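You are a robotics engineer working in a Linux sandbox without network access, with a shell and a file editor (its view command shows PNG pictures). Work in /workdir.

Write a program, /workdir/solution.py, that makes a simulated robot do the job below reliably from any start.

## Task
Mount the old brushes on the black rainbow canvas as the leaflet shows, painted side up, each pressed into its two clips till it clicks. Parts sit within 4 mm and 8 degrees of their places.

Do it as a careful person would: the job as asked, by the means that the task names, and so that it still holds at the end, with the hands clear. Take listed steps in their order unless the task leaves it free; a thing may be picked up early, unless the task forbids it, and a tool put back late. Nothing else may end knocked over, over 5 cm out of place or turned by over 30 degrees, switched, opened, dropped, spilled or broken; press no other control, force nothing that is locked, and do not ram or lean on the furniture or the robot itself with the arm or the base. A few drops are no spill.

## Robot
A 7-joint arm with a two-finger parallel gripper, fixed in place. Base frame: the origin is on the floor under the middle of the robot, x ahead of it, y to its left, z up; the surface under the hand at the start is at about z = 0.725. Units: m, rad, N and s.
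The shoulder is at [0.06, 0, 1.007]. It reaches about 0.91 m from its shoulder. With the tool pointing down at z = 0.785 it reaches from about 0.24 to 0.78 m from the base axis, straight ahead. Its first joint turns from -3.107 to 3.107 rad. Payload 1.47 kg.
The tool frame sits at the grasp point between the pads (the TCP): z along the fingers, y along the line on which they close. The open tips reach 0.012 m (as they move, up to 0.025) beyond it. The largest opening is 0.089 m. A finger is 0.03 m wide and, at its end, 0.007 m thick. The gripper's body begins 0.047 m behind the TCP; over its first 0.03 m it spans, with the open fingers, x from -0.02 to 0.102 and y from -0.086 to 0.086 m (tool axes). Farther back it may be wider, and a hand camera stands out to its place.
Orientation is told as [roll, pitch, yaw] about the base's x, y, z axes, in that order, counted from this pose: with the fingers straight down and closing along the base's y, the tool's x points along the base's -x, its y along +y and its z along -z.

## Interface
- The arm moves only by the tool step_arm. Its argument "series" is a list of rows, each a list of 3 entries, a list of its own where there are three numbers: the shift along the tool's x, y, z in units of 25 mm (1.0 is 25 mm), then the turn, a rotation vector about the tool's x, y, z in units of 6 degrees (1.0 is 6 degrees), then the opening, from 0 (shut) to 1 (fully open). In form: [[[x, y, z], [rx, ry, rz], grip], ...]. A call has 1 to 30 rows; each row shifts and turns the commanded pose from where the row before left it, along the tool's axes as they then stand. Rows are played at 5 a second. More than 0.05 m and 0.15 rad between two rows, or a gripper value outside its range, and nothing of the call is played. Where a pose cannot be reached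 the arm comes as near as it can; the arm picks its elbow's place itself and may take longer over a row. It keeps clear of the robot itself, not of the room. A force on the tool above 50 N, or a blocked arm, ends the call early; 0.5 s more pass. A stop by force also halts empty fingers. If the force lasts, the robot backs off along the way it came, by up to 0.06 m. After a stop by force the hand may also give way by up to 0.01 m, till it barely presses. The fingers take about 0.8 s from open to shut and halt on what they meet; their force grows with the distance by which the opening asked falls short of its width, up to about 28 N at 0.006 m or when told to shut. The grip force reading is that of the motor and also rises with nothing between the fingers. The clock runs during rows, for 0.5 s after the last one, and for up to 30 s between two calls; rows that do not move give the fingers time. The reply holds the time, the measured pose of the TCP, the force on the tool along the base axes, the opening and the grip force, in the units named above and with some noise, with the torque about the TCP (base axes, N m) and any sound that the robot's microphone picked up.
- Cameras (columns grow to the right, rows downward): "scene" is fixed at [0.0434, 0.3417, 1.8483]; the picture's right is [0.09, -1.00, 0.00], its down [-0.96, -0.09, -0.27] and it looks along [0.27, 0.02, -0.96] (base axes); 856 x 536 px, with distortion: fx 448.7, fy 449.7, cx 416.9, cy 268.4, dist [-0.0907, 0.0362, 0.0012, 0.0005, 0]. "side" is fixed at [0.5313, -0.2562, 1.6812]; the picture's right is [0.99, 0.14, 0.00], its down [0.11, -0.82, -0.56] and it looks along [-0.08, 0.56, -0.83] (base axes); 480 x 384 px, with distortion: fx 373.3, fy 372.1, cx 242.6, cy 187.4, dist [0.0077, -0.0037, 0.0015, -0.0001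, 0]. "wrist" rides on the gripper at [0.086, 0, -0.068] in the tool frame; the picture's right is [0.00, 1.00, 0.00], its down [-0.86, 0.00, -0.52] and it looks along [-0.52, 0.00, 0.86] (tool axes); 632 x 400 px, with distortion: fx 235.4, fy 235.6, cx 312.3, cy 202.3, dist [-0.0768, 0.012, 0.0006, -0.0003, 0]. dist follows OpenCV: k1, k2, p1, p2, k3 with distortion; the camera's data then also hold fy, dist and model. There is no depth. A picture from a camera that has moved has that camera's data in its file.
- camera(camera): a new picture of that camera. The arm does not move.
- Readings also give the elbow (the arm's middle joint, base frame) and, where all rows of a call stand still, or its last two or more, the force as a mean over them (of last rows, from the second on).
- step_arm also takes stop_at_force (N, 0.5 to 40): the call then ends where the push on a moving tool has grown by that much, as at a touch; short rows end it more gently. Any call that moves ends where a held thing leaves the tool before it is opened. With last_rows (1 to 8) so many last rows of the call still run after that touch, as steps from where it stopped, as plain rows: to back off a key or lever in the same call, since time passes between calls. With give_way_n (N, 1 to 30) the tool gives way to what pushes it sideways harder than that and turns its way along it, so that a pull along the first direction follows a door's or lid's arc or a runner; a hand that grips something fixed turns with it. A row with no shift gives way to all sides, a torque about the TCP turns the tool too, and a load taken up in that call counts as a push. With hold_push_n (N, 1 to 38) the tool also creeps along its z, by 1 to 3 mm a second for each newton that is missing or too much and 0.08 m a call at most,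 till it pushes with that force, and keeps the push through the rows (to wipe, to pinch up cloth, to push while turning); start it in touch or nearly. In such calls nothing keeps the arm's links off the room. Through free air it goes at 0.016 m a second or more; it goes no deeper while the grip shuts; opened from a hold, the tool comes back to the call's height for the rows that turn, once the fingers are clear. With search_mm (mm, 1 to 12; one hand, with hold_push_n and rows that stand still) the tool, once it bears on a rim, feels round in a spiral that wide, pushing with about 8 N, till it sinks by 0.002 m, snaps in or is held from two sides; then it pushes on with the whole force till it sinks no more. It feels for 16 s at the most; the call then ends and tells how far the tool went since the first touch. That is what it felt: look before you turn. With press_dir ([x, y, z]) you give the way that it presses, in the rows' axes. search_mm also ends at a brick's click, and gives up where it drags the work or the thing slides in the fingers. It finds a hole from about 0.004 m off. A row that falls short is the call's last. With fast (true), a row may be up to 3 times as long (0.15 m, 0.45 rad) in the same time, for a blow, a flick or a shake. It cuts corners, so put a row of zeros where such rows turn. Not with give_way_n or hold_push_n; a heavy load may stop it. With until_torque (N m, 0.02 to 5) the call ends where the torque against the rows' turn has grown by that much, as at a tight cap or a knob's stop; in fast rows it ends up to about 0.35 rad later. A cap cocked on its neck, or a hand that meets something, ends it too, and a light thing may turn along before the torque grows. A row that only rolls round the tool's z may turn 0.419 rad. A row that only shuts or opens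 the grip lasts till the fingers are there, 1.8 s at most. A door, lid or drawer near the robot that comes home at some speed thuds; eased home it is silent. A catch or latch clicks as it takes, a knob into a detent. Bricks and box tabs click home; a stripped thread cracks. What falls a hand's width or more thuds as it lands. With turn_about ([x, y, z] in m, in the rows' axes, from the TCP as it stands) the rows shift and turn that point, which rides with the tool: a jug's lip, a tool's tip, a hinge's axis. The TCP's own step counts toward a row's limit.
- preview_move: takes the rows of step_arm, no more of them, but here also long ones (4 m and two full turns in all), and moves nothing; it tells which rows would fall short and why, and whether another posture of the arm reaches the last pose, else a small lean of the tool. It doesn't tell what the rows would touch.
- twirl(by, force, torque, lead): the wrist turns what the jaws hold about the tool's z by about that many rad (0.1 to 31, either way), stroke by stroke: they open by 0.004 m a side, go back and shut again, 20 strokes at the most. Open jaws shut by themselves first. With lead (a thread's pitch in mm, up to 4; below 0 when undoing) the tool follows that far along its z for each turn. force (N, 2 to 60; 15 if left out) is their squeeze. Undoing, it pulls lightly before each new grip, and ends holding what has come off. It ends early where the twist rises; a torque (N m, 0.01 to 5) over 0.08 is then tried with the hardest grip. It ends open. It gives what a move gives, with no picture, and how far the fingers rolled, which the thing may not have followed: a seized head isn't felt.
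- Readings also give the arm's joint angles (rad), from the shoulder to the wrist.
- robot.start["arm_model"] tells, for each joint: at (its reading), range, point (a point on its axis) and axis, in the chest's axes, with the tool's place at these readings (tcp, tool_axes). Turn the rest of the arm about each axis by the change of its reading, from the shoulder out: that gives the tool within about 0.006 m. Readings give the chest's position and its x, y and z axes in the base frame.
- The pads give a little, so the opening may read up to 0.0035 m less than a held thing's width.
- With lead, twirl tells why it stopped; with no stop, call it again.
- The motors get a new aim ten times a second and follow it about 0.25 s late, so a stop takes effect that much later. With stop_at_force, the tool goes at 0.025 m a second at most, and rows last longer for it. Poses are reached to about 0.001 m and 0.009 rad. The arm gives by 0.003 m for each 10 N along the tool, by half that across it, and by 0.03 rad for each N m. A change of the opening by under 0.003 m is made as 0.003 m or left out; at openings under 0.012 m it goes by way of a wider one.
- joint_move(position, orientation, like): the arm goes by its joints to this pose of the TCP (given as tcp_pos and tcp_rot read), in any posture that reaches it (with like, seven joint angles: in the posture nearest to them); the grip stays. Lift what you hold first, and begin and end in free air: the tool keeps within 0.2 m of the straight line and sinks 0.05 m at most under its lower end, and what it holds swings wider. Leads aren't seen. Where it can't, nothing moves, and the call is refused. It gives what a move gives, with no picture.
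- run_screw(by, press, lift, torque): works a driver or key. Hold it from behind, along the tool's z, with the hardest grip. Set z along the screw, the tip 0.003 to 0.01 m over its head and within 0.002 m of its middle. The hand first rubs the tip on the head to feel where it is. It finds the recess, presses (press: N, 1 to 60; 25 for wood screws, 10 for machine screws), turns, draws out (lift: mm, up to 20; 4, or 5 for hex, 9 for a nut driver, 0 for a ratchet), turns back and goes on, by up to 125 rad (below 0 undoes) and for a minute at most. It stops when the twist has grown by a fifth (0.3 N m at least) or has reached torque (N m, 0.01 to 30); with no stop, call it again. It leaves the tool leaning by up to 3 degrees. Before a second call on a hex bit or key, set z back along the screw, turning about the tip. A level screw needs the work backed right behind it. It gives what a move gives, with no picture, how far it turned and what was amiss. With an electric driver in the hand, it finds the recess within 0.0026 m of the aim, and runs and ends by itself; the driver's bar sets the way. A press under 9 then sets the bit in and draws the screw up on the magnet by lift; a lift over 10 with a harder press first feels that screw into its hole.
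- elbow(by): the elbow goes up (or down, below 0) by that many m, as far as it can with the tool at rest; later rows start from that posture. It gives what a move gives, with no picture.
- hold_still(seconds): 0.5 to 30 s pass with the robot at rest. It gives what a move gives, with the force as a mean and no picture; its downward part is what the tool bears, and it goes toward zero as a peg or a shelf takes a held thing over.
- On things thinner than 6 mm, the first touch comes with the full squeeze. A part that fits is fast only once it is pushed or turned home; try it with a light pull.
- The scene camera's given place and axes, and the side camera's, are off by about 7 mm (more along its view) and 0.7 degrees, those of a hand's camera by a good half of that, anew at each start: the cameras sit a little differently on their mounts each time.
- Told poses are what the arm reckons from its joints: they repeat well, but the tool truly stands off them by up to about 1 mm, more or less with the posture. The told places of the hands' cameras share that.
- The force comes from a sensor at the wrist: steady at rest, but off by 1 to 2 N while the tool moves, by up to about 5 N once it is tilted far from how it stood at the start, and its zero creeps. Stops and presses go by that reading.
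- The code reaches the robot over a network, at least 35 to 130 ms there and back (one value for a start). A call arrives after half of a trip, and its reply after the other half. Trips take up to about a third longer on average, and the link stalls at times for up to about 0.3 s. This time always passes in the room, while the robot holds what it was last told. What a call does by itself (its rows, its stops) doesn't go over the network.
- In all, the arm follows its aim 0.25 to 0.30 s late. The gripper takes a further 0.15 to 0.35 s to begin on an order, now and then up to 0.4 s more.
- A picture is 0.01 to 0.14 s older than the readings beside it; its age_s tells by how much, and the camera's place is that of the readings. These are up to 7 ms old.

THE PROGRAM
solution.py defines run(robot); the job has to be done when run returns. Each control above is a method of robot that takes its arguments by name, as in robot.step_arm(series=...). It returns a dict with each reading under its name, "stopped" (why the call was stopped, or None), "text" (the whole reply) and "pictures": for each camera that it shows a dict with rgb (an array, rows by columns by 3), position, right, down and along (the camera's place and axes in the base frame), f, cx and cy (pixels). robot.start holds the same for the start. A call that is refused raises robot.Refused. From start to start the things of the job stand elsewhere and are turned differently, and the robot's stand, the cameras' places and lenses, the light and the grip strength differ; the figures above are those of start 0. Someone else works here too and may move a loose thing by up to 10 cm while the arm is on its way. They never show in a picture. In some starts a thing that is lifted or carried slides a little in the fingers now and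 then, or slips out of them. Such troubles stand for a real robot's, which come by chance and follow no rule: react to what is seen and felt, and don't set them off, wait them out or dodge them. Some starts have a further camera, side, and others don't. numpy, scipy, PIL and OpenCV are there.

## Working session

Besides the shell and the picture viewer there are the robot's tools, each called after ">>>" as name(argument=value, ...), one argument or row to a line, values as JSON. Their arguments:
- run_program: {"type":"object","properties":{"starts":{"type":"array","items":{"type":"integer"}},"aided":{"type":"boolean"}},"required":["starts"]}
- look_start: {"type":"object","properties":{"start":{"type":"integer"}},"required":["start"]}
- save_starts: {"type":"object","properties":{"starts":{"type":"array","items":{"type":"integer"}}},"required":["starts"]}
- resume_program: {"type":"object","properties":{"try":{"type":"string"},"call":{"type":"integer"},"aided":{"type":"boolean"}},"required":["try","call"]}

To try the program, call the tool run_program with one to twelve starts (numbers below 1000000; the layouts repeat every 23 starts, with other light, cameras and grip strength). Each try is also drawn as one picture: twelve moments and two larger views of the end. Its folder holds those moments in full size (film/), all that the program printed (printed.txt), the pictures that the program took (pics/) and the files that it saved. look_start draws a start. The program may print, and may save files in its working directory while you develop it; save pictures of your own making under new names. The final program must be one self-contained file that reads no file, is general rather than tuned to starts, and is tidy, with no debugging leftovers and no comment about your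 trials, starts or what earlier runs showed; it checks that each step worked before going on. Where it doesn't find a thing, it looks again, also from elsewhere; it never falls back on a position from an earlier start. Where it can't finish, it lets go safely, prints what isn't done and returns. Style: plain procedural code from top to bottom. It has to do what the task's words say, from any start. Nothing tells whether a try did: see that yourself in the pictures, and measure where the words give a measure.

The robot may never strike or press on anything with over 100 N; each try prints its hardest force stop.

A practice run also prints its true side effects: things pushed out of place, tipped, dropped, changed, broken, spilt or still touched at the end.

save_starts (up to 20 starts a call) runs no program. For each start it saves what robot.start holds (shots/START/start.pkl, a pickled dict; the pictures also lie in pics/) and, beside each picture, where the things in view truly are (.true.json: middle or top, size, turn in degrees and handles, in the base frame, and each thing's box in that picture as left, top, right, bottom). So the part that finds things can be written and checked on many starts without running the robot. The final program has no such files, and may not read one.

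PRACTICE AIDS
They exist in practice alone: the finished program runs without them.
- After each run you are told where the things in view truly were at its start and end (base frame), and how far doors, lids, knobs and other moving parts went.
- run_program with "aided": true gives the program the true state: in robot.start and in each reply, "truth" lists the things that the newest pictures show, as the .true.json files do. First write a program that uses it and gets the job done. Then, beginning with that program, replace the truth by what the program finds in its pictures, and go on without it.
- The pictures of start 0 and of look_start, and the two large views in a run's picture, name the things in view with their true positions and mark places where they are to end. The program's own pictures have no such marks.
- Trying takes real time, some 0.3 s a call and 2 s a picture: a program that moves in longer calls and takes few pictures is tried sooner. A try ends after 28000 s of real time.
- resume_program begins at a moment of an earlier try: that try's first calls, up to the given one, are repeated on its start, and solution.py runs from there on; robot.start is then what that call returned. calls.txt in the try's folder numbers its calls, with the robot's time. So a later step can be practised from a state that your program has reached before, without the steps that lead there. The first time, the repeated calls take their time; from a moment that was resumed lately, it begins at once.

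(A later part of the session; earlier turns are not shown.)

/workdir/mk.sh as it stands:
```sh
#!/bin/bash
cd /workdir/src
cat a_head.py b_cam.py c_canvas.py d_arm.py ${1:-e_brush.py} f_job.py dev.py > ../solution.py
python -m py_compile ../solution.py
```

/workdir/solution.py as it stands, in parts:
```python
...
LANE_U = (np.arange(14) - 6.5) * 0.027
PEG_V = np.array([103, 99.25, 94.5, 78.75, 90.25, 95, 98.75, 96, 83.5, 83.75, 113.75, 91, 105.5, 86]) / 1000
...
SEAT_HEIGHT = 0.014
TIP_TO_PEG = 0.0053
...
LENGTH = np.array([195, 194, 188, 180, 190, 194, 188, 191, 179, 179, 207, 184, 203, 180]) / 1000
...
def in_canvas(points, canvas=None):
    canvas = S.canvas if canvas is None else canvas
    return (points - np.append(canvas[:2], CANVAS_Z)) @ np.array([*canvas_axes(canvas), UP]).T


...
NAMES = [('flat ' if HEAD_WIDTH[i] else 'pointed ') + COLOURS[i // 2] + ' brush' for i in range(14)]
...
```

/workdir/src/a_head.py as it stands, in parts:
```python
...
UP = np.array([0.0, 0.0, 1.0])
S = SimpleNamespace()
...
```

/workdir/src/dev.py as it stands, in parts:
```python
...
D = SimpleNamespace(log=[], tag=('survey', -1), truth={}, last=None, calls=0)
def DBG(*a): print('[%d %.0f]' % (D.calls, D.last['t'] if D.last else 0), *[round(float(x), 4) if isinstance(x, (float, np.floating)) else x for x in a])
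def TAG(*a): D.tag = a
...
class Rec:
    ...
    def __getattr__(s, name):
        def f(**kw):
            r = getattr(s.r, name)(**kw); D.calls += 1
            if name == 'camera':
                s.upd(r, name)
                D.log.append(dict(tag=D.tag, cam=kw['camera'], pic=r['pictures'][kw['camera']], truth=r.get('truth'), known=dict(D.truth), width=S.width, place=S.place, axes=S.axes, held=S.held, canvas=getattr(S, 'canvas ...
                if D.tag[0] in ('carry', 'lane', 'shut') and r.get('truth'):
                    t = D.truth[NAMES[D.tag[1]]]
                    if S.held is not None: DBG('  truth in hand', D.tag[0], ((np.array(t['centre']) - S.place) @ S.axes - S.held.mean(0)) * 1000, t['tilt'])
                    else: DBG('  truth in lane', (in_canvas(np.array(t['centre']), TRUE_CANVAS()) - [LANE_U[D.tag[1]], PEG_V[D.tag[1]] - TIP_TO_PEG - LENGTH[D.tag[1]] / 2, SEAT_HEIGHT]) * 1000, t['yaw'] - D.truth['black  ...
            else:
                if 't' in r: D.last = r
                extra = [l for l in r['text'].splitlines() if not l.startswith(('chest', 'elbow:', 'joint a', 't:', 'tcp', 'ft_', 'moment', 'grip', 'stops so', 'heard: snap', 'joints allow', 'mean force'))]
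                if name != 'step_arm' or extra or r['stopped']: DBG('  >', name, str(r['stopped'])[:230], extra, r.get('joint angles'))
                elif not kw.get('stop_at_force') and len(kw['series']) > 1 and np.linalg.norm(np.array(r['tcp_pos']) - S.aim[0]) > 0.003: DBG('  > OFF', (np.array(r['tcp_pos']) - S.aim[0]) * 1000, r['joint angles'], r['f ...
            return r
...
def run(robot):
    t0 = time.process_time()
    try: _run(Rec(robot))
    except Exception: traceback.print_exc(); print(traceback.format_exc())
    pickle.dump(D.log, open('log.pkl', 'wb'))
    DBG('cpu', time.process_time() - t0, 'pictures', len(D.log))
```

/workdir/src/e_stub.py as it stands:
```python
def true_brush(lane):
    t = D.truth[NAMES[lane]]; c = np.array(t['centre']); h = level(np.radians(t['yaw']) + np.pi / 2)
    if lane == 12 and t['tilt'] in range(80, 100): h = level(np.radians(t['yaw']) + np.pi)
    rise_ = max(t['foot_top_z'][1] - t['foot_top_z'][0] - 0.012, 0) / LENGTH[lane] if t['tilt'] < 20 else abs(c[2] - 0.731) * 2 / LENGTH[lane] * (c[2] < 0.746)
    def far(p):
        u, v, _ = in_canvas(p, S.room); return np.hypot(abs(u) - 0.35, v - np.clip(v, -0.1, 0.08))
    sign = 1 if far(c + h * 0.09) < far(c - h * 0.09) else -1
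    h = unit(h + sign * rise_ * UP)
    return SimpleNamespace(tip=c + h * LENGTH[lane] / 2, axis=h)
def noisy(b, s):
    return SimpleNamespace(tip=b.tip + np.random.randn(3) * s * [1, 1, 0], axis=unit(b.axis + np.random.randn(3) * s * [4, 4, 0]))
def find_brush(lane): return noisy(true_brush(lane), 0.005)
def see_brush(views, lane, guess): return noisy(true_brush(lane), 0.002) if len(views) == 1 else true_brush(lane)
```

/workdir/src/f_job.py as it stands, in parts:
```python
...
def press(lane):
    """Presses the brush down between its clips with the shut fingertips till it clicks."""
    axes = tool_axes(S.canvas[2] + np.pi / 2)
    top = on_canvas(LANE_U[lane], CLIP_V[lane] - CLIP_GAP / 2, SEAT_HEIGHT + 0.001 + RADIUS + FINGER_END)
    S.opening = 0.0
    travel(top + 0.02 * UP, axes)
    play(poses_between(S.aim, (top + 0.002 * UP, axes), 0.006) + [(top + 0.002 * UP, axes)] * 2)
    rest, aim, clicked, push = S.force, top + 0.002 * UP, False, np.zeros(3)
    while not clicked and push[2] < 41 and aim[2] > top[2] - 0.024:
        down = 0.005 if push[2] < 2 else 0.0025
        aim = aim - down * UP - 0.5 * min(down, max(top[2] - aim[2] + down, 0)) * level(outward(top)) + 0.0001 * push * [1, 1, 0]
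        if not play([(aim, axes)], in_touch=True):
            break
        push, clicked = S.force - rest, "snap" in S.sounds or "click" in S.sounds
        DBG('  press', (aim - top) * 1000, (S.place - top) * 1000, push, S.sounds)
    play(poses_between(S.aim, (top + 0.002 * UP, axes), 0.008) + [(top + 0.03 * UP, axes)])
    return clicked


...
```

```bash
cd /workdir && grep -E "press|LANE" runs/010_start13/printed.txt | awk '/LANE 2/,/LANE 3/' ; grep -E "press|LANE" runs/010_start13/printed.txt | awk '/LANE 4/,/LANE 5/'; for s in 0 13; do grep -E "LANE|truth in lane|MOVED|track|snap" runs/010_start$s/printed.txt | uniq -f2 | cut -c1-150; done | awk '/track/{t=$0} /truth in lane/{l=$0} /snap/{p=$0} /MOVED/{print} /LANE/{print $4,$5,"|",l,"|",p; p=""}' | cut -c1-200; cat > fin.py <<'E'
import sys,pickle,numpy as np
from solution import *
for d in sys.argv[1:]:
    L=pickle.load(open(d+'/log.pkl','rb'));K=L[-1]['known'];t=K['black rainbow canvas'];c=np.array([*t['centre'][:2],np.radians(t['yaw'])])
    for i,n in enumerate(NAMES):
        b=K[n];print(i,((in_canvas(np.array(b['centre']),c)-[LANE_U[i],PEG_V[i]-TIP_TO_PEG-LENGTH[i]/2,SEAT_HEIGHT])*1000).round(1),b['tilt'],b['foot_top_z'],end=' | ')
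    print()
E
python fin.py runs/010_start0 runs/010_start13
```

```text
[104 136] LANE 2 True
[127 165]   press [-0.783 -1.279 -3.   ] [-0.735 -0.832 -0.7  ] [0.  0.3 3. ] 
[128 166]   press [-1.436 -2.315 -5.5  ] [-0.735 -0.932 -0.8  ] [0.  0.3 7.7] 
[129 167]   press [-2.089 -3.351 -8.   ] [-0.735 -0.932 -0.9  ] [ 0.3 -0.4 11.1] 
[130 168]   press [ -2.711  -4.457 -10.5  ] [-0.735 -0.932 -1.   ] [ 0.4 -0.2 14.8] 
[131 168]   press [ -3.324  -5.543 -13.   ] [-0.635 -1.032 -1.1  ] [ 0.  -0.6 18.2] 
[132 169]   press [ -3.977  -6.669 -15.5  ] [-0.635 -1.032 -1.1  ] [ 0.7  0.  20.7] 
[133 170]   press [ -4.56   -7.736 -18.   ] [-0.635 -1.232 -1.3  ] [ 0.9  0.8 23.6] 
[134 171]   press [ -5.122  -8.722 -20.5  ] [-0.635 -1.232 -1.4  ] [ 0.  -0.3 28. ] 
[135 172]   press [ -5.775  -9.818 -23.   ] [-0.635 -1.232 -1.4  ] [ 0.4  0.1 30.7] 
[136 172]   press [ -6.388 -10.874 -25.5  ] [-0.735 -1.332 -1.4  ] [ 0.5 -0.5 35. ] 
[137 174] LANE 3 False
[163 208] LANE 4 True
[185 237]   press [-0.91  -1.193 -3.   ] [-0.07  -0.785 -0.5  ] [ 0.3 -0.1  5.2] 
[186 238]   press [-1.637 -2.197 -5.5  ] [-0.07  -0.785 -0.6  ] [ 1.1 -0.6  8.2] 
[187 239]   press [-2.285 -3.251 -8.   ] [-0.07  -0.785 -0.7  ] [ 0.1 -0.7 11.4] 
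[188 240]   press [ -3.033  -4.315 -10.5  ] [-0.07  -0.885 -0.8  ] [ 0.2 -1.1 15.7] 
[189 240]   press [ -3.771  -5.419 -13.   ] [-0.17  -0.985 -1.1  ] [ 0.8 -0.4 17.3] 
[190 241]   press [ -4.449  -6.453 -15.5  ] [-0.17  -1.085 -1.2  ] [ 1.3  0.4 20.4] 
[191 242]   press [ -5.077  -7.407 -18.   ] [-0.17  -1.085 -1.2  ] [-0.1 -0.5 25.4] 
[192 243]   press [ -5.845  -8.451 -20.5  ] [-0.27  -1.185 -1.2  ] [ 0.5  0.6 27.8] 
[193 244]   press [ -6.553  -9.385 -23.   ] [-0.27  -1.185 -1.2  ] [ 0.6  0.7 32.2] 
[194 244]   press [ -7.251 -10.309 -25.5  ] [-0.27  -1.285 -1.1  ] [ 1.3  1.5 34.8] 
[195 246] LANE 5 False
0 True | [39 62]   truth in lane [-0.066  0.504  1.   ] 0.0 1 | [44 69]   press [-0.569 -1.388 -3.   ] [ 0.17   0.403 -0.7  ] [-0.4  0.6  3.6] heard: snap
1 True | [62 91]   truth in lane [0.362 0.192 1.   ] 0.0 1 | [75 104]   press [ -4.781 -10.163 -23.   ] [-0.009 -0.354 -0.9  ] [ 0.1  0.  31.1] heard: snap
2 True | [93 128]   truth in lane [0.195 0.536 1.   ] 0.0 1 | [102 137]   press [ -2.901  -5.815 -13.   ] [-0.012 -0.173 -0.8  ] [ 0.5  0.4 18.8] heard: snap
3 True | [120 162]   truth in lane [0.18  0.251 1.   ] 0.0 1 | [130 172]   press [ -4.008  -6.783 -15.5  ] [-0.783 -0.015 -0.4  ] [-0.3 -0.3 23.1] heard: snap
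4 True | [148 199]   truth in lane [1.126 0.075 1.   ] 0.0 1 | [159 210]   press [ -5.166  -7.432 -18.   ] [-0.307 -0.49  -0.8  ] [-0.2  0.6 25.7] heard: snap
5 True | [177 235]   truth in lane [0.512 0.899 1.   ] -1.0 1 | [186 244]   press [ -4.061  -5.004 -13.   ] [ 0.023 -0.68  -0.5  ] [ 0.  -0.1 19.2] heard: snap
6 True | [204 271]   truth in lane [ 0.716 -0.196  1.   ] 0.0 1 | [209 278]   press [-0.96  -1.152 -3.   ] [-0.392 -0.118 -0.6  ] [0.1 0.3 3.3] heard: snap
7 True | [228 302]   truth in lane [ 0.401 -0.177  1.   ] 0.0 1 | [239 313]   press [ -6.28   -6.739 -18.   ] [-0.866 -0.473 -0.6  ] [-0.1 -0.5 25.9] heard: snap
8 True | [257 338]   truth in lane [-0.062 -0.732  1.   ] -1.0 1 | [266 348]   press [ -4.581  -4.54  -13.   ] [-0.26  -0.398 -0.8  ] [ 0.9  1.  18.2] heard: snap
9 False | [298 388]   truth in lane [-0.155 -0.976  0.   ] -1.0 45 | 
10 True | [330 425]   truth in lane [-0.103 -0.692  1.   ] 0.0 1 | [338 435]   press [ -4.267  -3.322 -10.5  ] [-0.741 -0.179 -0.9  ] [-0.2  0.3 14.9] heard: snap
11 True | [357 461]   truth in lane [ 0.625 -0.808  1.   ] 0.0 1 | [368 472]   press [ -7.442  -5.082 -18.   ] [-0.633 -0.183 -0.9  ] [-0.7 -0.3 26.3] heard: snap
12 True | [386 496]   truth in lane [ 0.754 -1.566  1.   ] 0.0 1 | [396 506]   press [ -6.541  -4.046 -15.5  ] [-0.606 -0.275 -0.8  ] [ 0.3 -0.2 20.5] heard: snap
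13 True | [414 531]   truth in lane [ 0.291 -0.621  1.   ] 0.0 1 | [422 540]   press [ -4.592  -2.563 -10.5  ] [-0.303  0.309 -0.6  ] [-0.7  0.1 14.9] heard: snap
0 True | [36 56]   truth in lane [-0.066  0.504  1.   ] -1.0 1 | [45 66]   press [ -2.666  -5.729 -13.   ] [-0.144 -1.114 -1.6  ] [-0.3 -0.6 16.7] heard: snap
1 True | [63 89]   truth in lane [-0.381 -0.477  1.   ] 0.0 1 | [74 100]   press [ -4.068  -7.868 -18.   ] [-0.559 -1.019 -1.5  ] [ 1.   1.4 22.6] heard: snap
2 True | [92 123]   truth in lane [-0.548 -0.133  1.   ] 0.0 1 | [103 135]   press [ -4.492  -7.993 -18.   ] [-0.428 -1.064 -1.4  ] [ 0.6  1.  23.5] heard: snap
3 False | [122 159]   truth in lane [ 0.032 -2.574  1.   ] 0.0 1 | 
4 True | [154 198]   truth in lane [-0.286  0.149  1.   ] 0.0 1 | [162 206]   press [ -2.986  -4.482 -10.5  ] [-0.497 -0.977 -1.7  ] [ 0.6 -0.6 13. ] heard: snap
5 False | [180 231]   truth in lane [-0.379 -2.595  1.   ] 0.0 1 | 
6 True | [212 268]   truth in lane [-0.697 -0.122  1.   ] 0.0 1 | [220 277]   press [ -3.447  -3.893 -10.5  ] [-0.06 -0.51 -1.8 ] [ 0.1  0.4 14.1] heard: snap
7 True | [238 301]   truth in lane [-0.342 -0.846  1.   ] 0.0 1 | [248 312]   press [ -5.537  -5.708 -15.5  ] [-0.278 -0.602 -1.7  ] [ 0.4  1.4 18.8] heard: snap
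8 True | [266 334]   truth in lane [-0.062 -0.732  1.   ] 0.0 1 | [271 341]   press [-1.083 -1.038 -3.   ] [-0.086 -0.75  -1.5  ] [0.  0.  2.9] heard: snap
9 True | [289 365]   truth in lane [-0.155 -0.976  1.   ] 0.0 1 | [300 376]   press [ -6.693  -6.052 -18.   ] [-0.482 -1.419 -1.4  ] [-0.2  0.5 23.8] heard: snap
10 True | [318 399]   truth in lane [-0.846 -1.361  1.   ] 0.0 1 | [330 411]   press [ -7.841  -6.456 -20.5  ] [-0.485 -0.63  -1.5  ] [ 1.9  1.3 26. ] heard: snap
11 True | [348 434]   truth in lane [ 0.681 -0.089  1.   ] 1.0 1 | [358 445]   press [ -6.207  -4.337 -15.5  ] [-0.755 -0.523 -1.6  ] [ 0.7  0.2 19.8] heard: snap
12 True | [376 469]   truth in lane [0.05  0.358 1.   ] 0.0 1 | [389 482]   press [ -9.594  -6.443 -23.   ] [-0.866 -0.745 -1.6  ] [ 0.6  0.5 30.3] heard: snap
13 True | [407 505]   truth in lane [-0.392 -1.06   1.   ] 0.0 1 | [419 517]   press [ -8.727  -4.74  -20.5  ] [-0.741 -0.707 -1.6  ] [ 1.   1.1 25.8] heard: snap
0 [-0.7  1.2  0. ] 0 [0.751, 0.763] | 1 [-0.3  0.9  0. ] 0 [0.751, 0.763] | 2 [-0.5  1.3  0. ] 0 [0.751, 0.763] | 3 [-0.5  1.   0. ] 0 [0.751, 0.763] | 4 [-0.3  0.1  0. ] 0 [0.751, 0.763] | 5 [-0.2  0.2  0. ] 0 [0.751, 0.763] | 6 [0.  0.5 0. ] 0 [0.751, 0.763] | 7 [-0.3  0.6  0. ] 0 [0.751, 0.763] | 8 [0.  0.7 0. ] 0 [0.751, 0.763] | 9 [-0.2 -2.4  0. ] 45 [0.748, 0.766] | 10 [-0.1 -0.7  0. ] 0 [0.751, 0.763] | 11 [-0.  -0.1  0. ] 0 [0.751, 0.763] | 12 [ 0.1 -0.8  0. ] 0 [0.751, 0.763] | 13 [ 0.3 -0.6  0. ] 0 [0.751, 0.763] | 
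0 [0.  0.3 0. ] 0 [0.751, 0.763] | 1 [-0.2 -0.2  0. ] 0 [0.751, 0.763] | 2 [ 0.3 -0.2  0. ] 0 [0.751, 0.763] | 3 [0.5 0.  0. ] 0 [0.751, 0.763] | 4 [ 0.6 -0.4  0. ] 0 [0.751, 0.763] | 5 [-0.1 -0.5  0. ] 0 [0.751, 0.763] | 6 [ 0.7 -0.4  0. ] 0 [0.751, 0.763] | 7 [-0.2 -0.6  0. ] 0 [0.751, 0.763] | 8 [ 0.1 -0.   0. ] 0 [0.751, 0.763] | 9 [-0.  -1.2  0. ] 0 [0.751, 0.763] | 10 [ 0.4 -1.2  0. ] 0 [0.751, 0.763] | 11 [-0.1 -0.8  0. ] 0 [0.751, 0.763] | 12 [ 0.  -1.1  0. ] 0 [0.751, 0.763] | 13 [-0.4 -1.1  0. ] 0 [0.751, 0.763] | 
```

```bash
cd /workdir && df -h . | tail -1; du -sh runs/010_start0; python - <<'E'
import pickle,numpy as np
L=pickle.load(open('runs/010_start13/log.pkl','rb'))
for l in L:
    if l['tag'] in (('side',4),('side',6)):
        for n in ('pointed yellow brush','flat orange brush','black rainbow canvas'):
            t=l['known'][n];print(l['tag'],n,t['centre'],t['tilt'],t['foot_top_z'],n in [x['name'] for x in l['truth']])
E
sed -n 125,140p runs/010_start13/calls.txt | cut -c1-200
python - <<'E'
s=open('/workdir/src/dev.py').read()
s=s.replace("def DBG(*a): print(","OUT = []\ndef DBG(*a): OUT.append(' '.join(map(str, (")
s=s.replace("else x for x in a])","else x for x in a]))).replace('\\n', ' ').replace('np.float64', '').replace('namespace', ''))")
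s=s.replace("traceback.print_exc(); print(traceback.format_exc())","print(traceback.format_exc())")
s=s.replace("'stops so', 'heard: snap', ","'stops so', ")
s=s.replace("len(D.log))\n","len(D.log))\n    open('dbg.txt', 'w').write('\\n'.join(OUT) + '\\n')\n")
s=s.replace("str(r['stopped'])[:230]","str(r['stopped'])[:70]")
open('/workdir/src/dev.py','w').write(s)
s=open('/workdir/src/f_job.py').read()
s=s.replace("top[2] - 0.024","top[2] - 0.034").replace("aim - down * UP - 0.5 *","aim - down * UP - 0.46 *")
s=s.replace("    return clicked\n","    return clicked or \"snap\" in S.sounds\n")
open('/workdir/src/f_job.py','w').write(s)
E
./mk.sh e_stub.py
```

```text
/dev/vda        252G  2.2G   80G   3% /
110M	runs/010_start0
('side', 4) pointed yellow brush [0.326, 0.438, 0.757] 0 [0.751, 0.764] True
('side', 4) flat orange brush [0.301, 0.783, 0.731] 0 [0.725, 0.737] True
('side', 4) black rainbow canvas [0.409, 0.389, 0.744] 0 [0.725, 0.763] True
('side', 6) pointed yellow brush [0.326, 0.438, 0.757] 0 [0.751, 0.764] True
('side', 6) flat orange brush [0.372, 0.409, 0.757] 0 [0.751, 0.764] True
('side', 6) black rainbow canvas [0.409, 0.389, 0.744] 0 [0.725, 0.763] True
125 162.8 s step_arm
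126 164.3 s step_arm
127 165.2 s step_arm
128 165.9 s step_arm
129 166.8 s step_arm
130 167.6 s step_arm
131 168.3 s step_arm
132 169.2 s step_arm
133 169.9 s step_arm
134 170.8 s step_arm
135 171.6 s step_arm
136 172.3 s step_arm
137 173.9 s step_arm
138 177.8 s step_arm
139 177.9 s camera
140 179.5 s step_arm
```

>>> run_program(
  starts=[20,8,16,9,18,4,17,1],
  aided=true,
)

```text
start 20: the program ran to its end; ended at 522 s after 408 calls; force stops 0; side effects: none; picture: runs/011_start20/film.png
truly, at the start (base frame, m): black rainbow canvas middle [0.45, -0.112, 0.744], turned -90.0 degrees; flat green brush middle [0.331, 0.27, 0.749], turned -3.0 degrees; pointed green brush middle [0.429, 0.341, 0.742], turned 3.0 degrees; flat yellow brush middle [0.285, 0.269, 0.749], turned -3.0 degrees; pointed yellow brush middle [0.451, -0.46, 0.749], turned -178.0 degrees; pointed orange brush middle [0.635, -0.46, 0.749], turned -178.0 degrees; flat orange brush middle [0.515, 0.258, 0.749], turned -3.0 degrees; flat red brush middle [0.469, 0.258, 0.749], turned -3.0 degrees; pointed red brush middle [0.638, 0.274, 0.731], turned -36.0 degrees; flat pink brush middle [0.587, -0.45, 0.75], turned -169.0 degrees; pointed pink brush middle [0.314, -0.518, 0.731], turned 8.0 degrees; pointed purple brush middle [0.543, -0.471, 0.749], turned -178.0 degrees; flat purple brush middle [0.497, -0.465, 0.749], turned -178.0 degrees; pointed blue brush middle [0.561, 0.256, 0.749], turned -3.0 degrees; flat blue brush middle [0.405, -0.466, 0.749], turned -178.0 degrees; brush rest middle [0.423, 0.265, 0.735], turned -93.0 degrees
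truly, at the end (base frame, m): black rainbow canvas middle [0.45, -0.119, 0.744], turned -89.0 degrees; flat green brush middle [0.448, 0.056, 0.757], turned -89.0 degrees; pointed green brush middle [0.444, 0.029, 0.757], turned -89.0 degrees; flat yellow brush middle [0.444, 0.002, 0.757], turned -89.0 degrees; pointed yellow brush middle [0.432, -0.025, 0.757], turned -89.0 degrees; pointed orange brush middle [0.44, -0.052, 0.757], turned -89.0 degrees; flat orange brush middle [0.442, -0.079, 0.757], turned -89.0 degrees; flat red brush middle [0.449, -0.106, 0.757], turned -89.0 degrees; pointed red brush middle [0.445, -0.133, 0.757], turned -89.0 degrees; flat pink brush middle [0.439, -0.16, 0.757], turned -89.0 degrees; pointed pink brush middle [0.44, -0.187, 0.761], turned -87.0 degrees; pointed purple brush middle [0.455, -0.214, 0.757], turned -90.0 degrees; flat purple brush middle [0.445, -0.241, 0.757], turned -89.0 degrees; pointed blue brush middle [0.45, -0.268, 0.757], turned -89.0 degrees; flat blue brush middle [0.443, -0.295, 0.757], turned -90.0 degrees; brush picture leaflet middle [0.714, -0.094, 0.858], turned -89.0 degrees

start 8: the program ran to its end; ended at 568 s after 425 calls; force stops 0; side effects: none; picture: runs/011_start8/film.png
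truly, at the start (base frame, m): black rainbow canvas middle [0.397, 0.232, 0.744], turned -45.0 degrees; flat green brush middle [0.26, 0.687, 0.731], turned -137.0 degrees; pointed green brush middle [0.185, 0.492, 0.749], turned 52.0 degrees; flat yellow brush middle [0.099, 0.384, 0.749], turned 52.0 degrees; pointed yellow brush middle [0.644, -0.02, 0.749], turned -138.0 degrees; pointed orange brush middle [0.822, 0.172, 0.731], turned -133.0 degrees; flat orange brush middle [0.239, 0.567, 0.749], turned 52.0 degrees; flat red brush middle [0.213, 0.529, 0.749], turned 52.0 degrees; pointed red brush middle [0.158, 0.455, 0.749], turned 52.0 degrees; flat pink brush middle [0.748, 0.07, 0.749], turned -138.0 degrees; pointed pink brush middle [0.581, -0.147, 0.731], turned -113.0 degrees; pointed purple brush middle [0.79, 0.156, 0.731], turned -132.0 degrees; flat purple brush middle [0.682, 0.006, 0.749], turned -138.0 degrees; pointed blue brush middle [0.267, 0.603, 0.749], turned 52.0 degrees; flat blue brush middle [0.612, -0.054, 0.749], turned -138.0 degrees; brush rest middle [0.686, 0.002, 0.735], turned -48.0 degrees
truly, at the end (base frame, m): black rainbow canvas middle [0.389, 0.231, 0.744], turned -45.0 degrees; flat green brush middle [0.265, 0.356, 0.757], turned -45.0 degrees; pointed green brush middle [0.282, 0.334, 0.757], turned -45.0 degrees; flat yellow brush middle [0.3, 0.314, 0.757], turned -45.0 degrees; pointed yellow brush middle [0.31, 0.286, 0.757], turned -45.0 degrees; pointed orange brush middle [0.334, 0.272, 0.757], turned -46.0 degrees; flat orange brush middle [0.355, 0.255, 0.757], turned -45.0 degrees; flat red brush middle [0.379, 0.24, 0.757], turned -45.0 degrees; pointed red brush middle [0.395, 0.218, 0.757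], turned -45.0 degrees; flat pink brush middle [0.409, 0.194, 0.757], turned -45.0 degrees; pointed pink brush middle [0.428, 0.176, 0.761], turned -57.0 degrees; pointed purple brush middle [0.458, 0.167, 0.757], turned -45.0 degrees; flat purple brush middle [0.469, 0.14, 0.757], turned -45.0 degrees; pointed blue brush middle [0.492, 0.125, 0.757], turned -45.0 degrees; flat blue brush middle [0.505, 0.1, 0.757], turned -45.0 degrees; brush picture leaflet middle [0.588, 0.437, 0.858], turned -49.0 degrees

start 16: the program ran to its end; ended at 558 s after 440 calls; force stops 0; side effects: none; picture: runs/011_start16/film.png
truly, at the start (base frame, m): black rainbow canvas middle [0.43, 0.249, 0.744], turned -44.0 degrees; flat green brush middle [0.15, 0.473, 0.749], turned 54.0 degrees; pointed green brush middle [0.208, 0.544, 0.749], turned 54.0 degrees; flat yellow brush middle [0.126, 0.433, 0.749], turned 54.0 degrees; pointed yellow brush middle [0.504, -0.081, 0.731], turned 51.0 degrees; pointed orange brush middle [0.835, 0.176, 0.731], turned -135.0 degrees; flat orange brush middle [0.26, 0.621, 0.749], turned 54.0 degrees; flat red brush middle [0.235, 0.582, 0.749], turned 54.0 degrees; pointed red brush middle [0.183, 0.506, 0.749], turned 54.0 degrees; flat pink brush middle [0.721, 0.083, 0.749], turned -133.0 degrees; pointed pink brush middle [0.563, -0.083, 0.749], turned -133.0 degrees; pointed purple brush middle [0.827, 0.122, 0.731], turned 46.0 degrees; flat purple brush middle [0.661, 0.014, 0.749], turned -133.0 degrees; pointed blue brush middle [0.334, 0.708, 0.735], turned -123.0 degrees; flat blue brush middle [0.659, -0.088, 0.743], turned -141.0 degrees; brush rest middle [0.204, 0.547, 0.735], turned -36.0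 degrees
truly, at the end (base frame, m): black rainbow canvas middle [0.428, 0.25, 0.744], turned -44.0 degrees; flat green brush middle [0.302, 0.372, 0.757], turned -44.0 degrees; pointed green brush middle [0.319, 0.35, 0.757], turned -44.0 degrees; flat yellow brush middle [0.338, 0.331, 0.757], turned -44.0 degrees; pointed yellow brush middle [0.349, 0.303, 0.757], turned -44.0 degrees; pointed orange brush middle [0.373, 0.289, 0.757], turned -44.0 degrees; flat orange brush middle [0.394, 0.273, 0.757], turned -44.0 degrees; flat red brush middle [0.418, 0.258, 0.757], turned -44.0 degrees; pointed red brush middle [0.434, 0.237, 0.757], turned -44.0 degrees; flat pink brush middle [0.449, 0.213, 0.757], turned -44.0 degrees; pointed pink brush middle [0.469, 0.195, 0.757], turned -44.0 degrees; pointed purple brush middle [0.499, 0.187, 0.757], turned -44.0 degrees; flat purple brush middle [0.511, 0.16, 0.757], turned -44.0 degrees; pointed blue brush middle [0.534, 0.146, 0.757], turned 45.0 degrees; flat blue brush middle [0.547, 0.121, 0.757], turned -44.0 degrees; brush picture leaflet middle [0.602, 0.453, 0.858], turned -49.0 degrees

start 9: the program ran to its end; ended at 496 s after 394 calls; force stops 0; side effects: none; picture: runs/011_start9/film.png
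truly, at the start (base frame, m): black rainbow canvas middle [0.435, -0.115, 0.744], turned -90.0 degrees; flat green brush middle [0.339, 0.253, 0.749], turned -2.0 degrees; pointed green brush middle [0.431, 0.245, 0.749], turned -2.0 degrees; flat yellow brush middle [0.264, 0.266, 0.731], turned 177.0 degrees; pointed yellow brush middle [0.45, -0.445, 0.75], turned 175.0 degrees; pointed orange brush middle [0.674, -0.527, 0.731], turned 157.0 degrees; flat orange brush middle [0.523, 0.246, 0.749], turned -2.0 degrees; flat red brush middle [0.654, 0.239, 0.731], turned -22.0 degrees; pointed red brush middle [0.474, 0.288, 0.747], turned 0.0 degrees; flat pink brush middle [0.587, -0.488, 0.749], turned 171.0 degrees; pointed pink brush middle [0.36, -0.447, 0.749], turned 171.0 degrees; pointed purple brush middle [0.54, -0.491, 0.749], turned 171.0 degrees; flat purple brush middle [0.495, -0.476, 0.749], turned 171.0 degrees; pointed blue brush middle [0.569, 0.245, 0.749], turned -2.0 degrees; flat blue brush middle [0.405, -0.459, 0.749], turned 171.0 degrees; brush rest middle [0.494, -0.482, 0.735], turned -99.0 degrees
truly, at the end (base frame, m): black rainbow canvas middle [0.43, -0.113, 0.744], turned -90.0 degrees; flat green brush middle [0.43, 0.062, 0.757], turned -90.0 degrees; pointed green brush middle [0.426, 0.036, 0.757], turned -90.0 degrees; flat yellow brush middle [0.264, 0.266, 0.731], turned 177.0 degrees; pointed yellow brush middle [0.413, -0.018, 0.757], turned -90.0 degrees; pointed orange brush middle [0.673, -0.529, 0.731], turned 66.0 degrees; flat orange brush middle [0.423, -0.072, 0.757], turned -90.0 degrees; flat red brush middle [0.429, -0.099, 0.757], turned -90.0 degrees; pointed red brush middle [0.425, -0.126,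 0.757], turned -90.0 degrees; flat pink brush middle [0.418, -0.153, 0.757], turned -90.0 degrees; pointed pink brush middle [0.418, -0.18, 0.757], turned -90.0 degrees; pointed purple brush middle [0.434, -0.208, 0.757], turned -90.0 degrees; flat purple brush middle [0.423, -0.234, 0.757], turned -90.0 degrees; pointed blue brush middle [0.428, -0.261, 0.757], turned -90.0 degrees; flat blue brush middle [0.42, -0.288, 0.757], turned -90.0 degrees; brush picture leaflet middle [0.712, -0.156, 0.858], turned -88.0 degrees

start 18: the program ran to its end; ended at 566 s after 412 calls; force stops 0; side effects: none; picture: runs/011_start18/film.png
truly, at the start (base frame, m): black rainbow canvas middle [0.443, 0.133, 0.744], turned -87.0 degrees; flat green brush middle [0.399, 0.518, 0.743], turned 11.0 degrees; pointed green brush middle [0.459, 0.465, 0.749], turned 8.0 degrees; flat yellow brush middle [0.305, 0.489, 0.747], turned 15.0 degrees; pointed yellow brush middle [0.255, -0.028, 0.731], turned 175.0 degrees; pointed orange brush middle [0.67, -0.193, 0.735], turned 77.0 degrees; flat orange brush middle [0.55, 0.48, 0.749], turned 8.0 degrees; flat red brush middle [0.505, 0.472, 0.749], turned 8.0 degrees; pointed red brush middle [0.252, 0.263, 0.731], turned 8.0 degrees; flat pink brush middle [0.648, -0.283, 0.739], turned -122.0 degrees; pointed pink brush middle [0.322, -0.196, 0.749], turned 177.0 degrees; pointed purple brush middle [0.504, -0.22, 0.749], turned 177.0 degrees; flat purple brush middle [0.418, -0.214, 0.749], turned 0.0 degrees; pointed blue brush middle [0.674, 0.53, 0.731], turned 73.0 degrees; flat blue brush middle [0.367, -0.203, 0.749], turned 177.0 degrees; brush rest middle [0.459, -0.216, 0.735], turned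 -93.0 degrees
truly, at the end (base frame, m): black rainbow canvas middle [0.442, 0.133, 0.744], turned -87.0 degrees; flat green brush middle [0.433, 0.309, 0.757], turned -87.0 degrees; pointed green brush middle [0.431, 0.282, 0.757], turned -87.0 degrees; flat yellow brush middle [0.431, 0.255, 0.757], turned -87.0 degrees; pointed yellow brush middle [0.419, 0.227, 0.757], turned -87.0 degrees; pointed orange brush middle [0.428, 0.2, 0.757], turned -87.0 degrees; flat orange brush middle [0.432, 0.173, 0.757], turned -87.0 degrees; flat red brush middle [0.44, 0.147, 0.757], turned -87.0 degrees; pointed red brush middle [0.437, 0.12, 0.757], turned -87.0 degrees; flat pink brush middle [0.431, 0.092, 0.757], turned 153.0 degrees; pointed pink brush middle [0.434, 0.066, 0.757], turned -87.0 degrees; pointed purple brush middle [0.45, 0.039, 0.757], turned -87.0 degrees; flat purple brush middle [0.441, 0.012, 0.757], turned -87.0 degrees; pointed blue brush middle [0.678, 0.537, 0.731], turned 72.0 degrees; flat blue brush middle [0.441, -0.042, 0.757], turned -87.0 degrees; brush picture leaflet middle [0.701, 0.092, 0.858], turned -90.0 degrees

start 4: the program ran to its end; ended at 560 s after 436 calls; force stops 0; side effects: none; picture: runs/011_start4/film.png
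truly, at the start (base frame, m): black rainbow canvas middle [0.431, 0.256, 0.744], turned -47.0 degrees; flat green brush middle [0.138, 0.458, 0.749], turned 45.0 degrees; pointed green brush middle [0.206, 0.52, 0.749], turned 45.0 degrees; flat yellow brush middle [0.062, 0.451, 0.745], turned 44.0 degrees; pointed yellow brush middle [0.639, -0.011, 0.749], turned -139.0 degrees; pointed orange brush middle [0.782, 0.106, 0.749], turned -139.0 degrees; flat orange brush middle [0.269, 0.587, 0.749], turned 45.0 degrees; flat red brush middle [0.238, 0.553, 0.749], turned 45.0 degrees; pointed red brush middle [0.175, 0.486, 0.749], turned 45.0 degrees; flat pink brush middle [0.856, 0.144, 0.731], turned -150.0 degrees; pointed pink brush middle [0.535, -0.09, 0.731], turned 33.0 degrees; pointed purple brush middle [0.718, 0.039, 0.749], turned -139.0 degrees; flat purple brush middle [0.678, 0.015, 0.749], turned -139.0 degrees; pointed blue brush middle [0.328, 0.709, 0.731], turned -65.0 degrees; flat blue brush middle [0.64, -0.082, 0.746], turned 44.0 degrees; brush picture leaflet middle [0.599, 0.463, 0.858], turned -44.0 degrees
truly, at the end (base frame, m): black rainbow canvas middle [0.433, 0.256, 0.744], turned -47.0 degrees; flat green brush middle [0.313, 0.385, 0.757], turned -47.0 degrees; pointed green brush middle [0.329, 0.363, 0.757], turned -47.0 degrees; flat yellow brush middle [0.346, 0.342, 0.757], turned -47.0 degrees; pointed yellow brush middle [0.356, 0.314, 0.757], turned -47.0 degrees; pointed orange brush middle [0.379, 0.299, 0.757], turned -47.0 degrees; flat orange brush middle [0.4, 0.281, 0.757], turned -47.0 degrees; flat red brush middle [0.423, 0.266, 0.757], turned -47.0 degrees; pointed red brush middle [0.438, 0.243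, 0.757], turned -47.0 degrees; flat pink brush middle [0.857, 0.141, 0.731], turned 30.0 degrees; pointed pink brush middle [0.471, 0.199, 0.757], turned -47.0 degrees; pointed purple brush middle [0.5, 0.19, 0.757], turned -47.0 degrees; flat purple brush middle [0.511, 0.163, 0.757], turned -47.0 degrees; pointed blue brush middle [0.532, 0.147, 0.757], turned -47.0 degrees; flat blue brush middle [0.545, 0.122, 0.757], turned -47.0 degrees; brush picture leaflet middle [0.599, 0.463, 0.858], turned -44.0 degrees

start 17: the program ran to its end; ended at 538 s after 432 calls; force stops 0; side effects: none; picture: runs/011_start17/film.png
truly, at the start (base frame, m): black rainbow canvas middle [0.455, 0.038, 0.744], turned -90.0 degrees; flat green brush middle [0.412, 0.355, 0.749], turned 7.0 degrees; pointed green brush middle [0.504, 0.362, 0.749], turned 7.0 degrees; flat yellow brush middle [0.464, 0.38, 0.749], turned 2.0 degrees; pointed yellow brush middle [0.264, -0.183, 0.731], turned -180.0 degrees; pointed orange brush middle [0.689, -0.389, 0.731], turned -81.0 degrees; flat orange brush middle [0.653, 0.465, 0.731], turned 62.0 degrees; flat red brush middle [0.529, 0.441, 0.742], turned 7.0 degrees; pointed red brush middle [0.265, 0.215, 0.731], turned 175.0 degrees; flat pink brush middle [0.71, -0.281, 0.731], turned -112.0 degrees; pointed pink brush middle [0.344, -0.283, 0.749], turned 172.0 degrees; pointed purple brush middle [0.524, -0.323, 0.749], turned 172.0 degrees; flat purple brush middle [0.48, -0.309, 0.749], turned 172.0 degrees; pointed blue brush middle [0.733, 0.355, 0.735], turned 86.0 degrees; flat blue brush middle [0.389, -0.294, 0.749], turned 172.0 degrees; brush picture leaflet middle [0.71, 0.057, 0.858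], turned -91.0 degrees
truly, at the end (base frame, m): black rainbow canvas middle [0.447, 0.038, 0.744], turned -90.0 degrees; flat green brush middle [0.449, 0.213, 0.757], turned -91.0 degrees; pointed green brush middle [0.445, 0.186, 0.757], turned -90.0 degrees; flat yellow brush middle [0.443, 0.159, 0.757], turned -90.0 degrees; pointed yellow brush middle [0.431, 0.132, 0.757], turned -91.0 degrees; pointed orange brush middle [0.438, 0.105, 0.757], turned -90.0 degrees; flat orange brush middle [0.653, 0.465, 0.731], turned 62.0 degrees; flat red brush middle [0.526, 0.441, 0.742], turned 11.0 degrees; pointed red brush middle [0.441, 0.025, 0.757], turned -90.0 degrees; flat pink brush middle [0.436, -0.003, 0.757], turned -91.0 degrees; pointed pink brush middle [0.436, -0.029, 0.757], turned -90.0 degrees; pointed purple brush middle [0.451, -0.057, 0.757], turned -91.0 degrees; flat purple brush middle [0.44, -0.083, 0.757], turned -90.0 degrees; pointed blue brush middle [0.445, -0.111, 0.757], turned -90.0 degrees; flat blue brush middle [0.437, -0.137, 0.757], turned -90.0 degrees; brush picture leaflet middle [0.71, 0.057, 0.858], turned -91.0 degrees

start 1: the program ran to its end; ended at 474 s after 390 calls; force stops 0; side effects: none; picture: runs/011_start1/film.png
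truly, at the start (base frame, m): black rainbow canvas middle [0.439, -0.074, 0.744], turned -91.0 degrees; flat green brush middle [0.255, 0.123, 0.731], turned -4.0 degrees; pointed green brush middle [0.446, 0.278, 0.749], turned 3.0 degrees; flat yellow brush middle [0.308, 0.272, 0.749], turned 3.0 degrees; pointed yellow brush middle [0.401, -0.431, 0.749], turned -173.0 degrees; pointed orange brush middle [0.657, -0.441, 0.74], turned -130.0 degrees; flat orange brush middle [0.538, 0.287, 0.749], turned 3.0 degrees; flat red brush middle [0.597, 0.312, 0.749], turned 18.0 degrees; pointed red brush middle [0.4, 0.274, 0.749], turned 3.0 degrees; flat pink brush middle [0.538, -0.418, 0.749], turned -173.0 degrees; pointed pink brush middle [0.309, -0.442, 0.749], turned -173.0 degrees; pointed purple brush middle [0.276, -0.41, 0.731], turned -175.0 degrees; flat purple brush middle [0.447, -0.432, 0.749], turned -173.0 degrees; pointed blue brush middle [0.67, 0.262, 0.731], turned 173.0 degrees; flat blue brush middle [0.355, -0.441, 0.749], turned -173.0 degrees; brush rest middle [0.448, -0.438, 0.735], turned -83.0 degrees
truly, at the end (base frame, m): black rainbow canvas middle [0.436, -0.07, 0.744], turned -90.0 degrees; flat green brush middle [0.436, 0.105, 0.757], turned -90.0 degrees; pointed green brush middle [0.433, 0.078, 0.757], turned -90.0 degrees; flat yellow brush middle [0.431, 0.051, 0.757], turned -90.0 degrees; pointed yellow brush middle [0.419, 0.024, 0.757], turned -90.0 degrees; pointed orange brush middle [0.426, -0.003, 0.757], turned -90.0 degrees; flat orange brush middle [0.429, -0.03, 0.757], turned -90.0 degrees; flat red brush middle [0.435, -0.057, 0.757], turned -91.0 degrees; pointed red brush middle [0.431, -0.084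, 0.757], turned -90.0 degrees; flat pink brush middle [0.424, -0.111, 0.757], turned -90.0 degrees; pointed pink brush middle [0.425, -0.138, 0.757], turned -90.0 degrees; pointed purple brush middle [0.276, -0.41, 0.731], turned -175.0 degrees; flat purple brush middle [0.429, -0.192, 0.757], turned -90.0 degrees; pointed blue brush middle [0.434, -0.218, 0.757], turned -90.0 degrees; flat blue brush middle [0.426, -0.246, 0.757], turned -90.0 degrees; brush picture leaflet middle [0.693, -0.093, 0.858], turned -90.0 degrees
```

```bash
cd /workdir; cat > lane.sh <<'E'
#!/bin/bash
# lane.sh dir lane
if [ $2 = 0 ]; then awk '/canvas/{f=1} f{print} /LANE 0/{exit}' $1/dbg.txt; else awk "/LANE $(($2-1)) /{f=1;next} f{print} /LANE $2 /{exit}" $1/dbg.txt; fi | grep -v "  press" | grep -v "\['heard: snap'\]" | sed -e 's/: the force on the tool changed.*\] \[/ [/' -e 's/\(\.[0-9]\{3\}\)[0-9]*/\1/g' | cut -c1-190
E
chmod +x lane.sh; for d in runs/011*; do echo $d $(grep -E "LANE .* False" $d/dbg.txt | cut -d' ' -f4) ; grep -E "MOVED|OFF|begin|canvas " $d/dbg.txt | cut -c1-170; done
```

```text
runs/011_start1 10
[3 8] begin [-0.169 -0.349 -0.318  2.047 -0.11   1.433  0.103]
[21 31] canvas [ 0.439 -0.074 -1.581] 0.9132 [-2.628 -0.103 -0.586 -1.898  1.649  0.896] leaflet [ 0.02   0.158 -0.743] 0.573 0.905
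runs/011_start16 12
[3 9] begin [ 0.578 -0.351  0.291  2.053  0.101  1.428 -0.091]
[22 33] canvas [ 0.43   0.25  -0.775] 0.9556 [-2.793  3.53  -4.816 -1.588 -0.939  4.438] leaflet [-0.024  0.171 -0.743] -4.5837 0.9407
runs/011_start17 5 6 7
[3 9] begin [ 0.869 -0.368 -0.401  2.051 -0.143  1.431 -0.185]
[23 35] canvas [ 0.453  0.039 -1.575] 0.938 [-4.519  1.992 -4.335  0.892  4.436 -1.294] leaflet [-0.018  0.16  -0.743] -0.573 0.8873
runs/011_start18 3 8 12
[3 9] begin [-0.689 -0.354  0.337  2.049  0.113  1.431  0.524]
[22 36] canvas [ 0.443  0.133 -1.522] 0.9388 [  2.481  -5.698 -10.119  -0.065   1.738   3.19 ] leaflet [ 0.05   0.161 -0.743] -2.8648 0.9182
runs/011_start20 4 9 13
[3 9] begin [ 0.066 -0.372  0.426  2.049  0.152  1.436 -0.105]
[23 35] canvas [ 0.451 -0.114 -1.564] 0.9366 [ 0.74  -0.964  3.75   5.716 -4.224 -7.068] leaflet [-0.014  0.17  -0.743] 0.0 0.9315
runs/011_start4 8 12
[3 9] begin [ 0.361 -0.351  0.318  2.049  0.11   1.433 -0.094]
[23 34] canvas [ 0.432  0.256 -0.831] 0.8523 [ 5.001  4.246 -8.919  1.828 -1.799 -5.947] leaflet [-0.031  0.169 -0.743] 2.8648 0.9127
[267 346] MOVED flat pink brush [0.862, 0.145, 0.732] [0.849, 0.138, 0.731] -162.0 30.0 ('side', 8)
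runs/011_start8 9
[3 9] begin [ 0.714 -0.393 -0.51   2.049 -0.188  1.442 -0.375]
[21 34] canvas [ 0.397  0.232 -0.794] 0.9559 [ 3.901  4.48   5.218 10.852 -2.617  6.158] leaflet [-0.015  0.184 -0.743] -3.4377 0.944
runs/011_start9 2 4
[3 9] begin [-0.805 -0.337  0.096  2.056  0.031  1.419  0.098]
[23 34] canvas [ 0.434 -0.115 -1.571] 0.8946 [ 1.401  1.033 -1.186 -3.082  1.217  5.448] leaflet [ 0.046  0.182 -0.743] 1.7189 0.9541
[152 201] MOVED pointed orange brush [0.678, -0.531, 0.731] [0.673, -0.529, 0.731] 155.0 66.0 ('side', 5)
```

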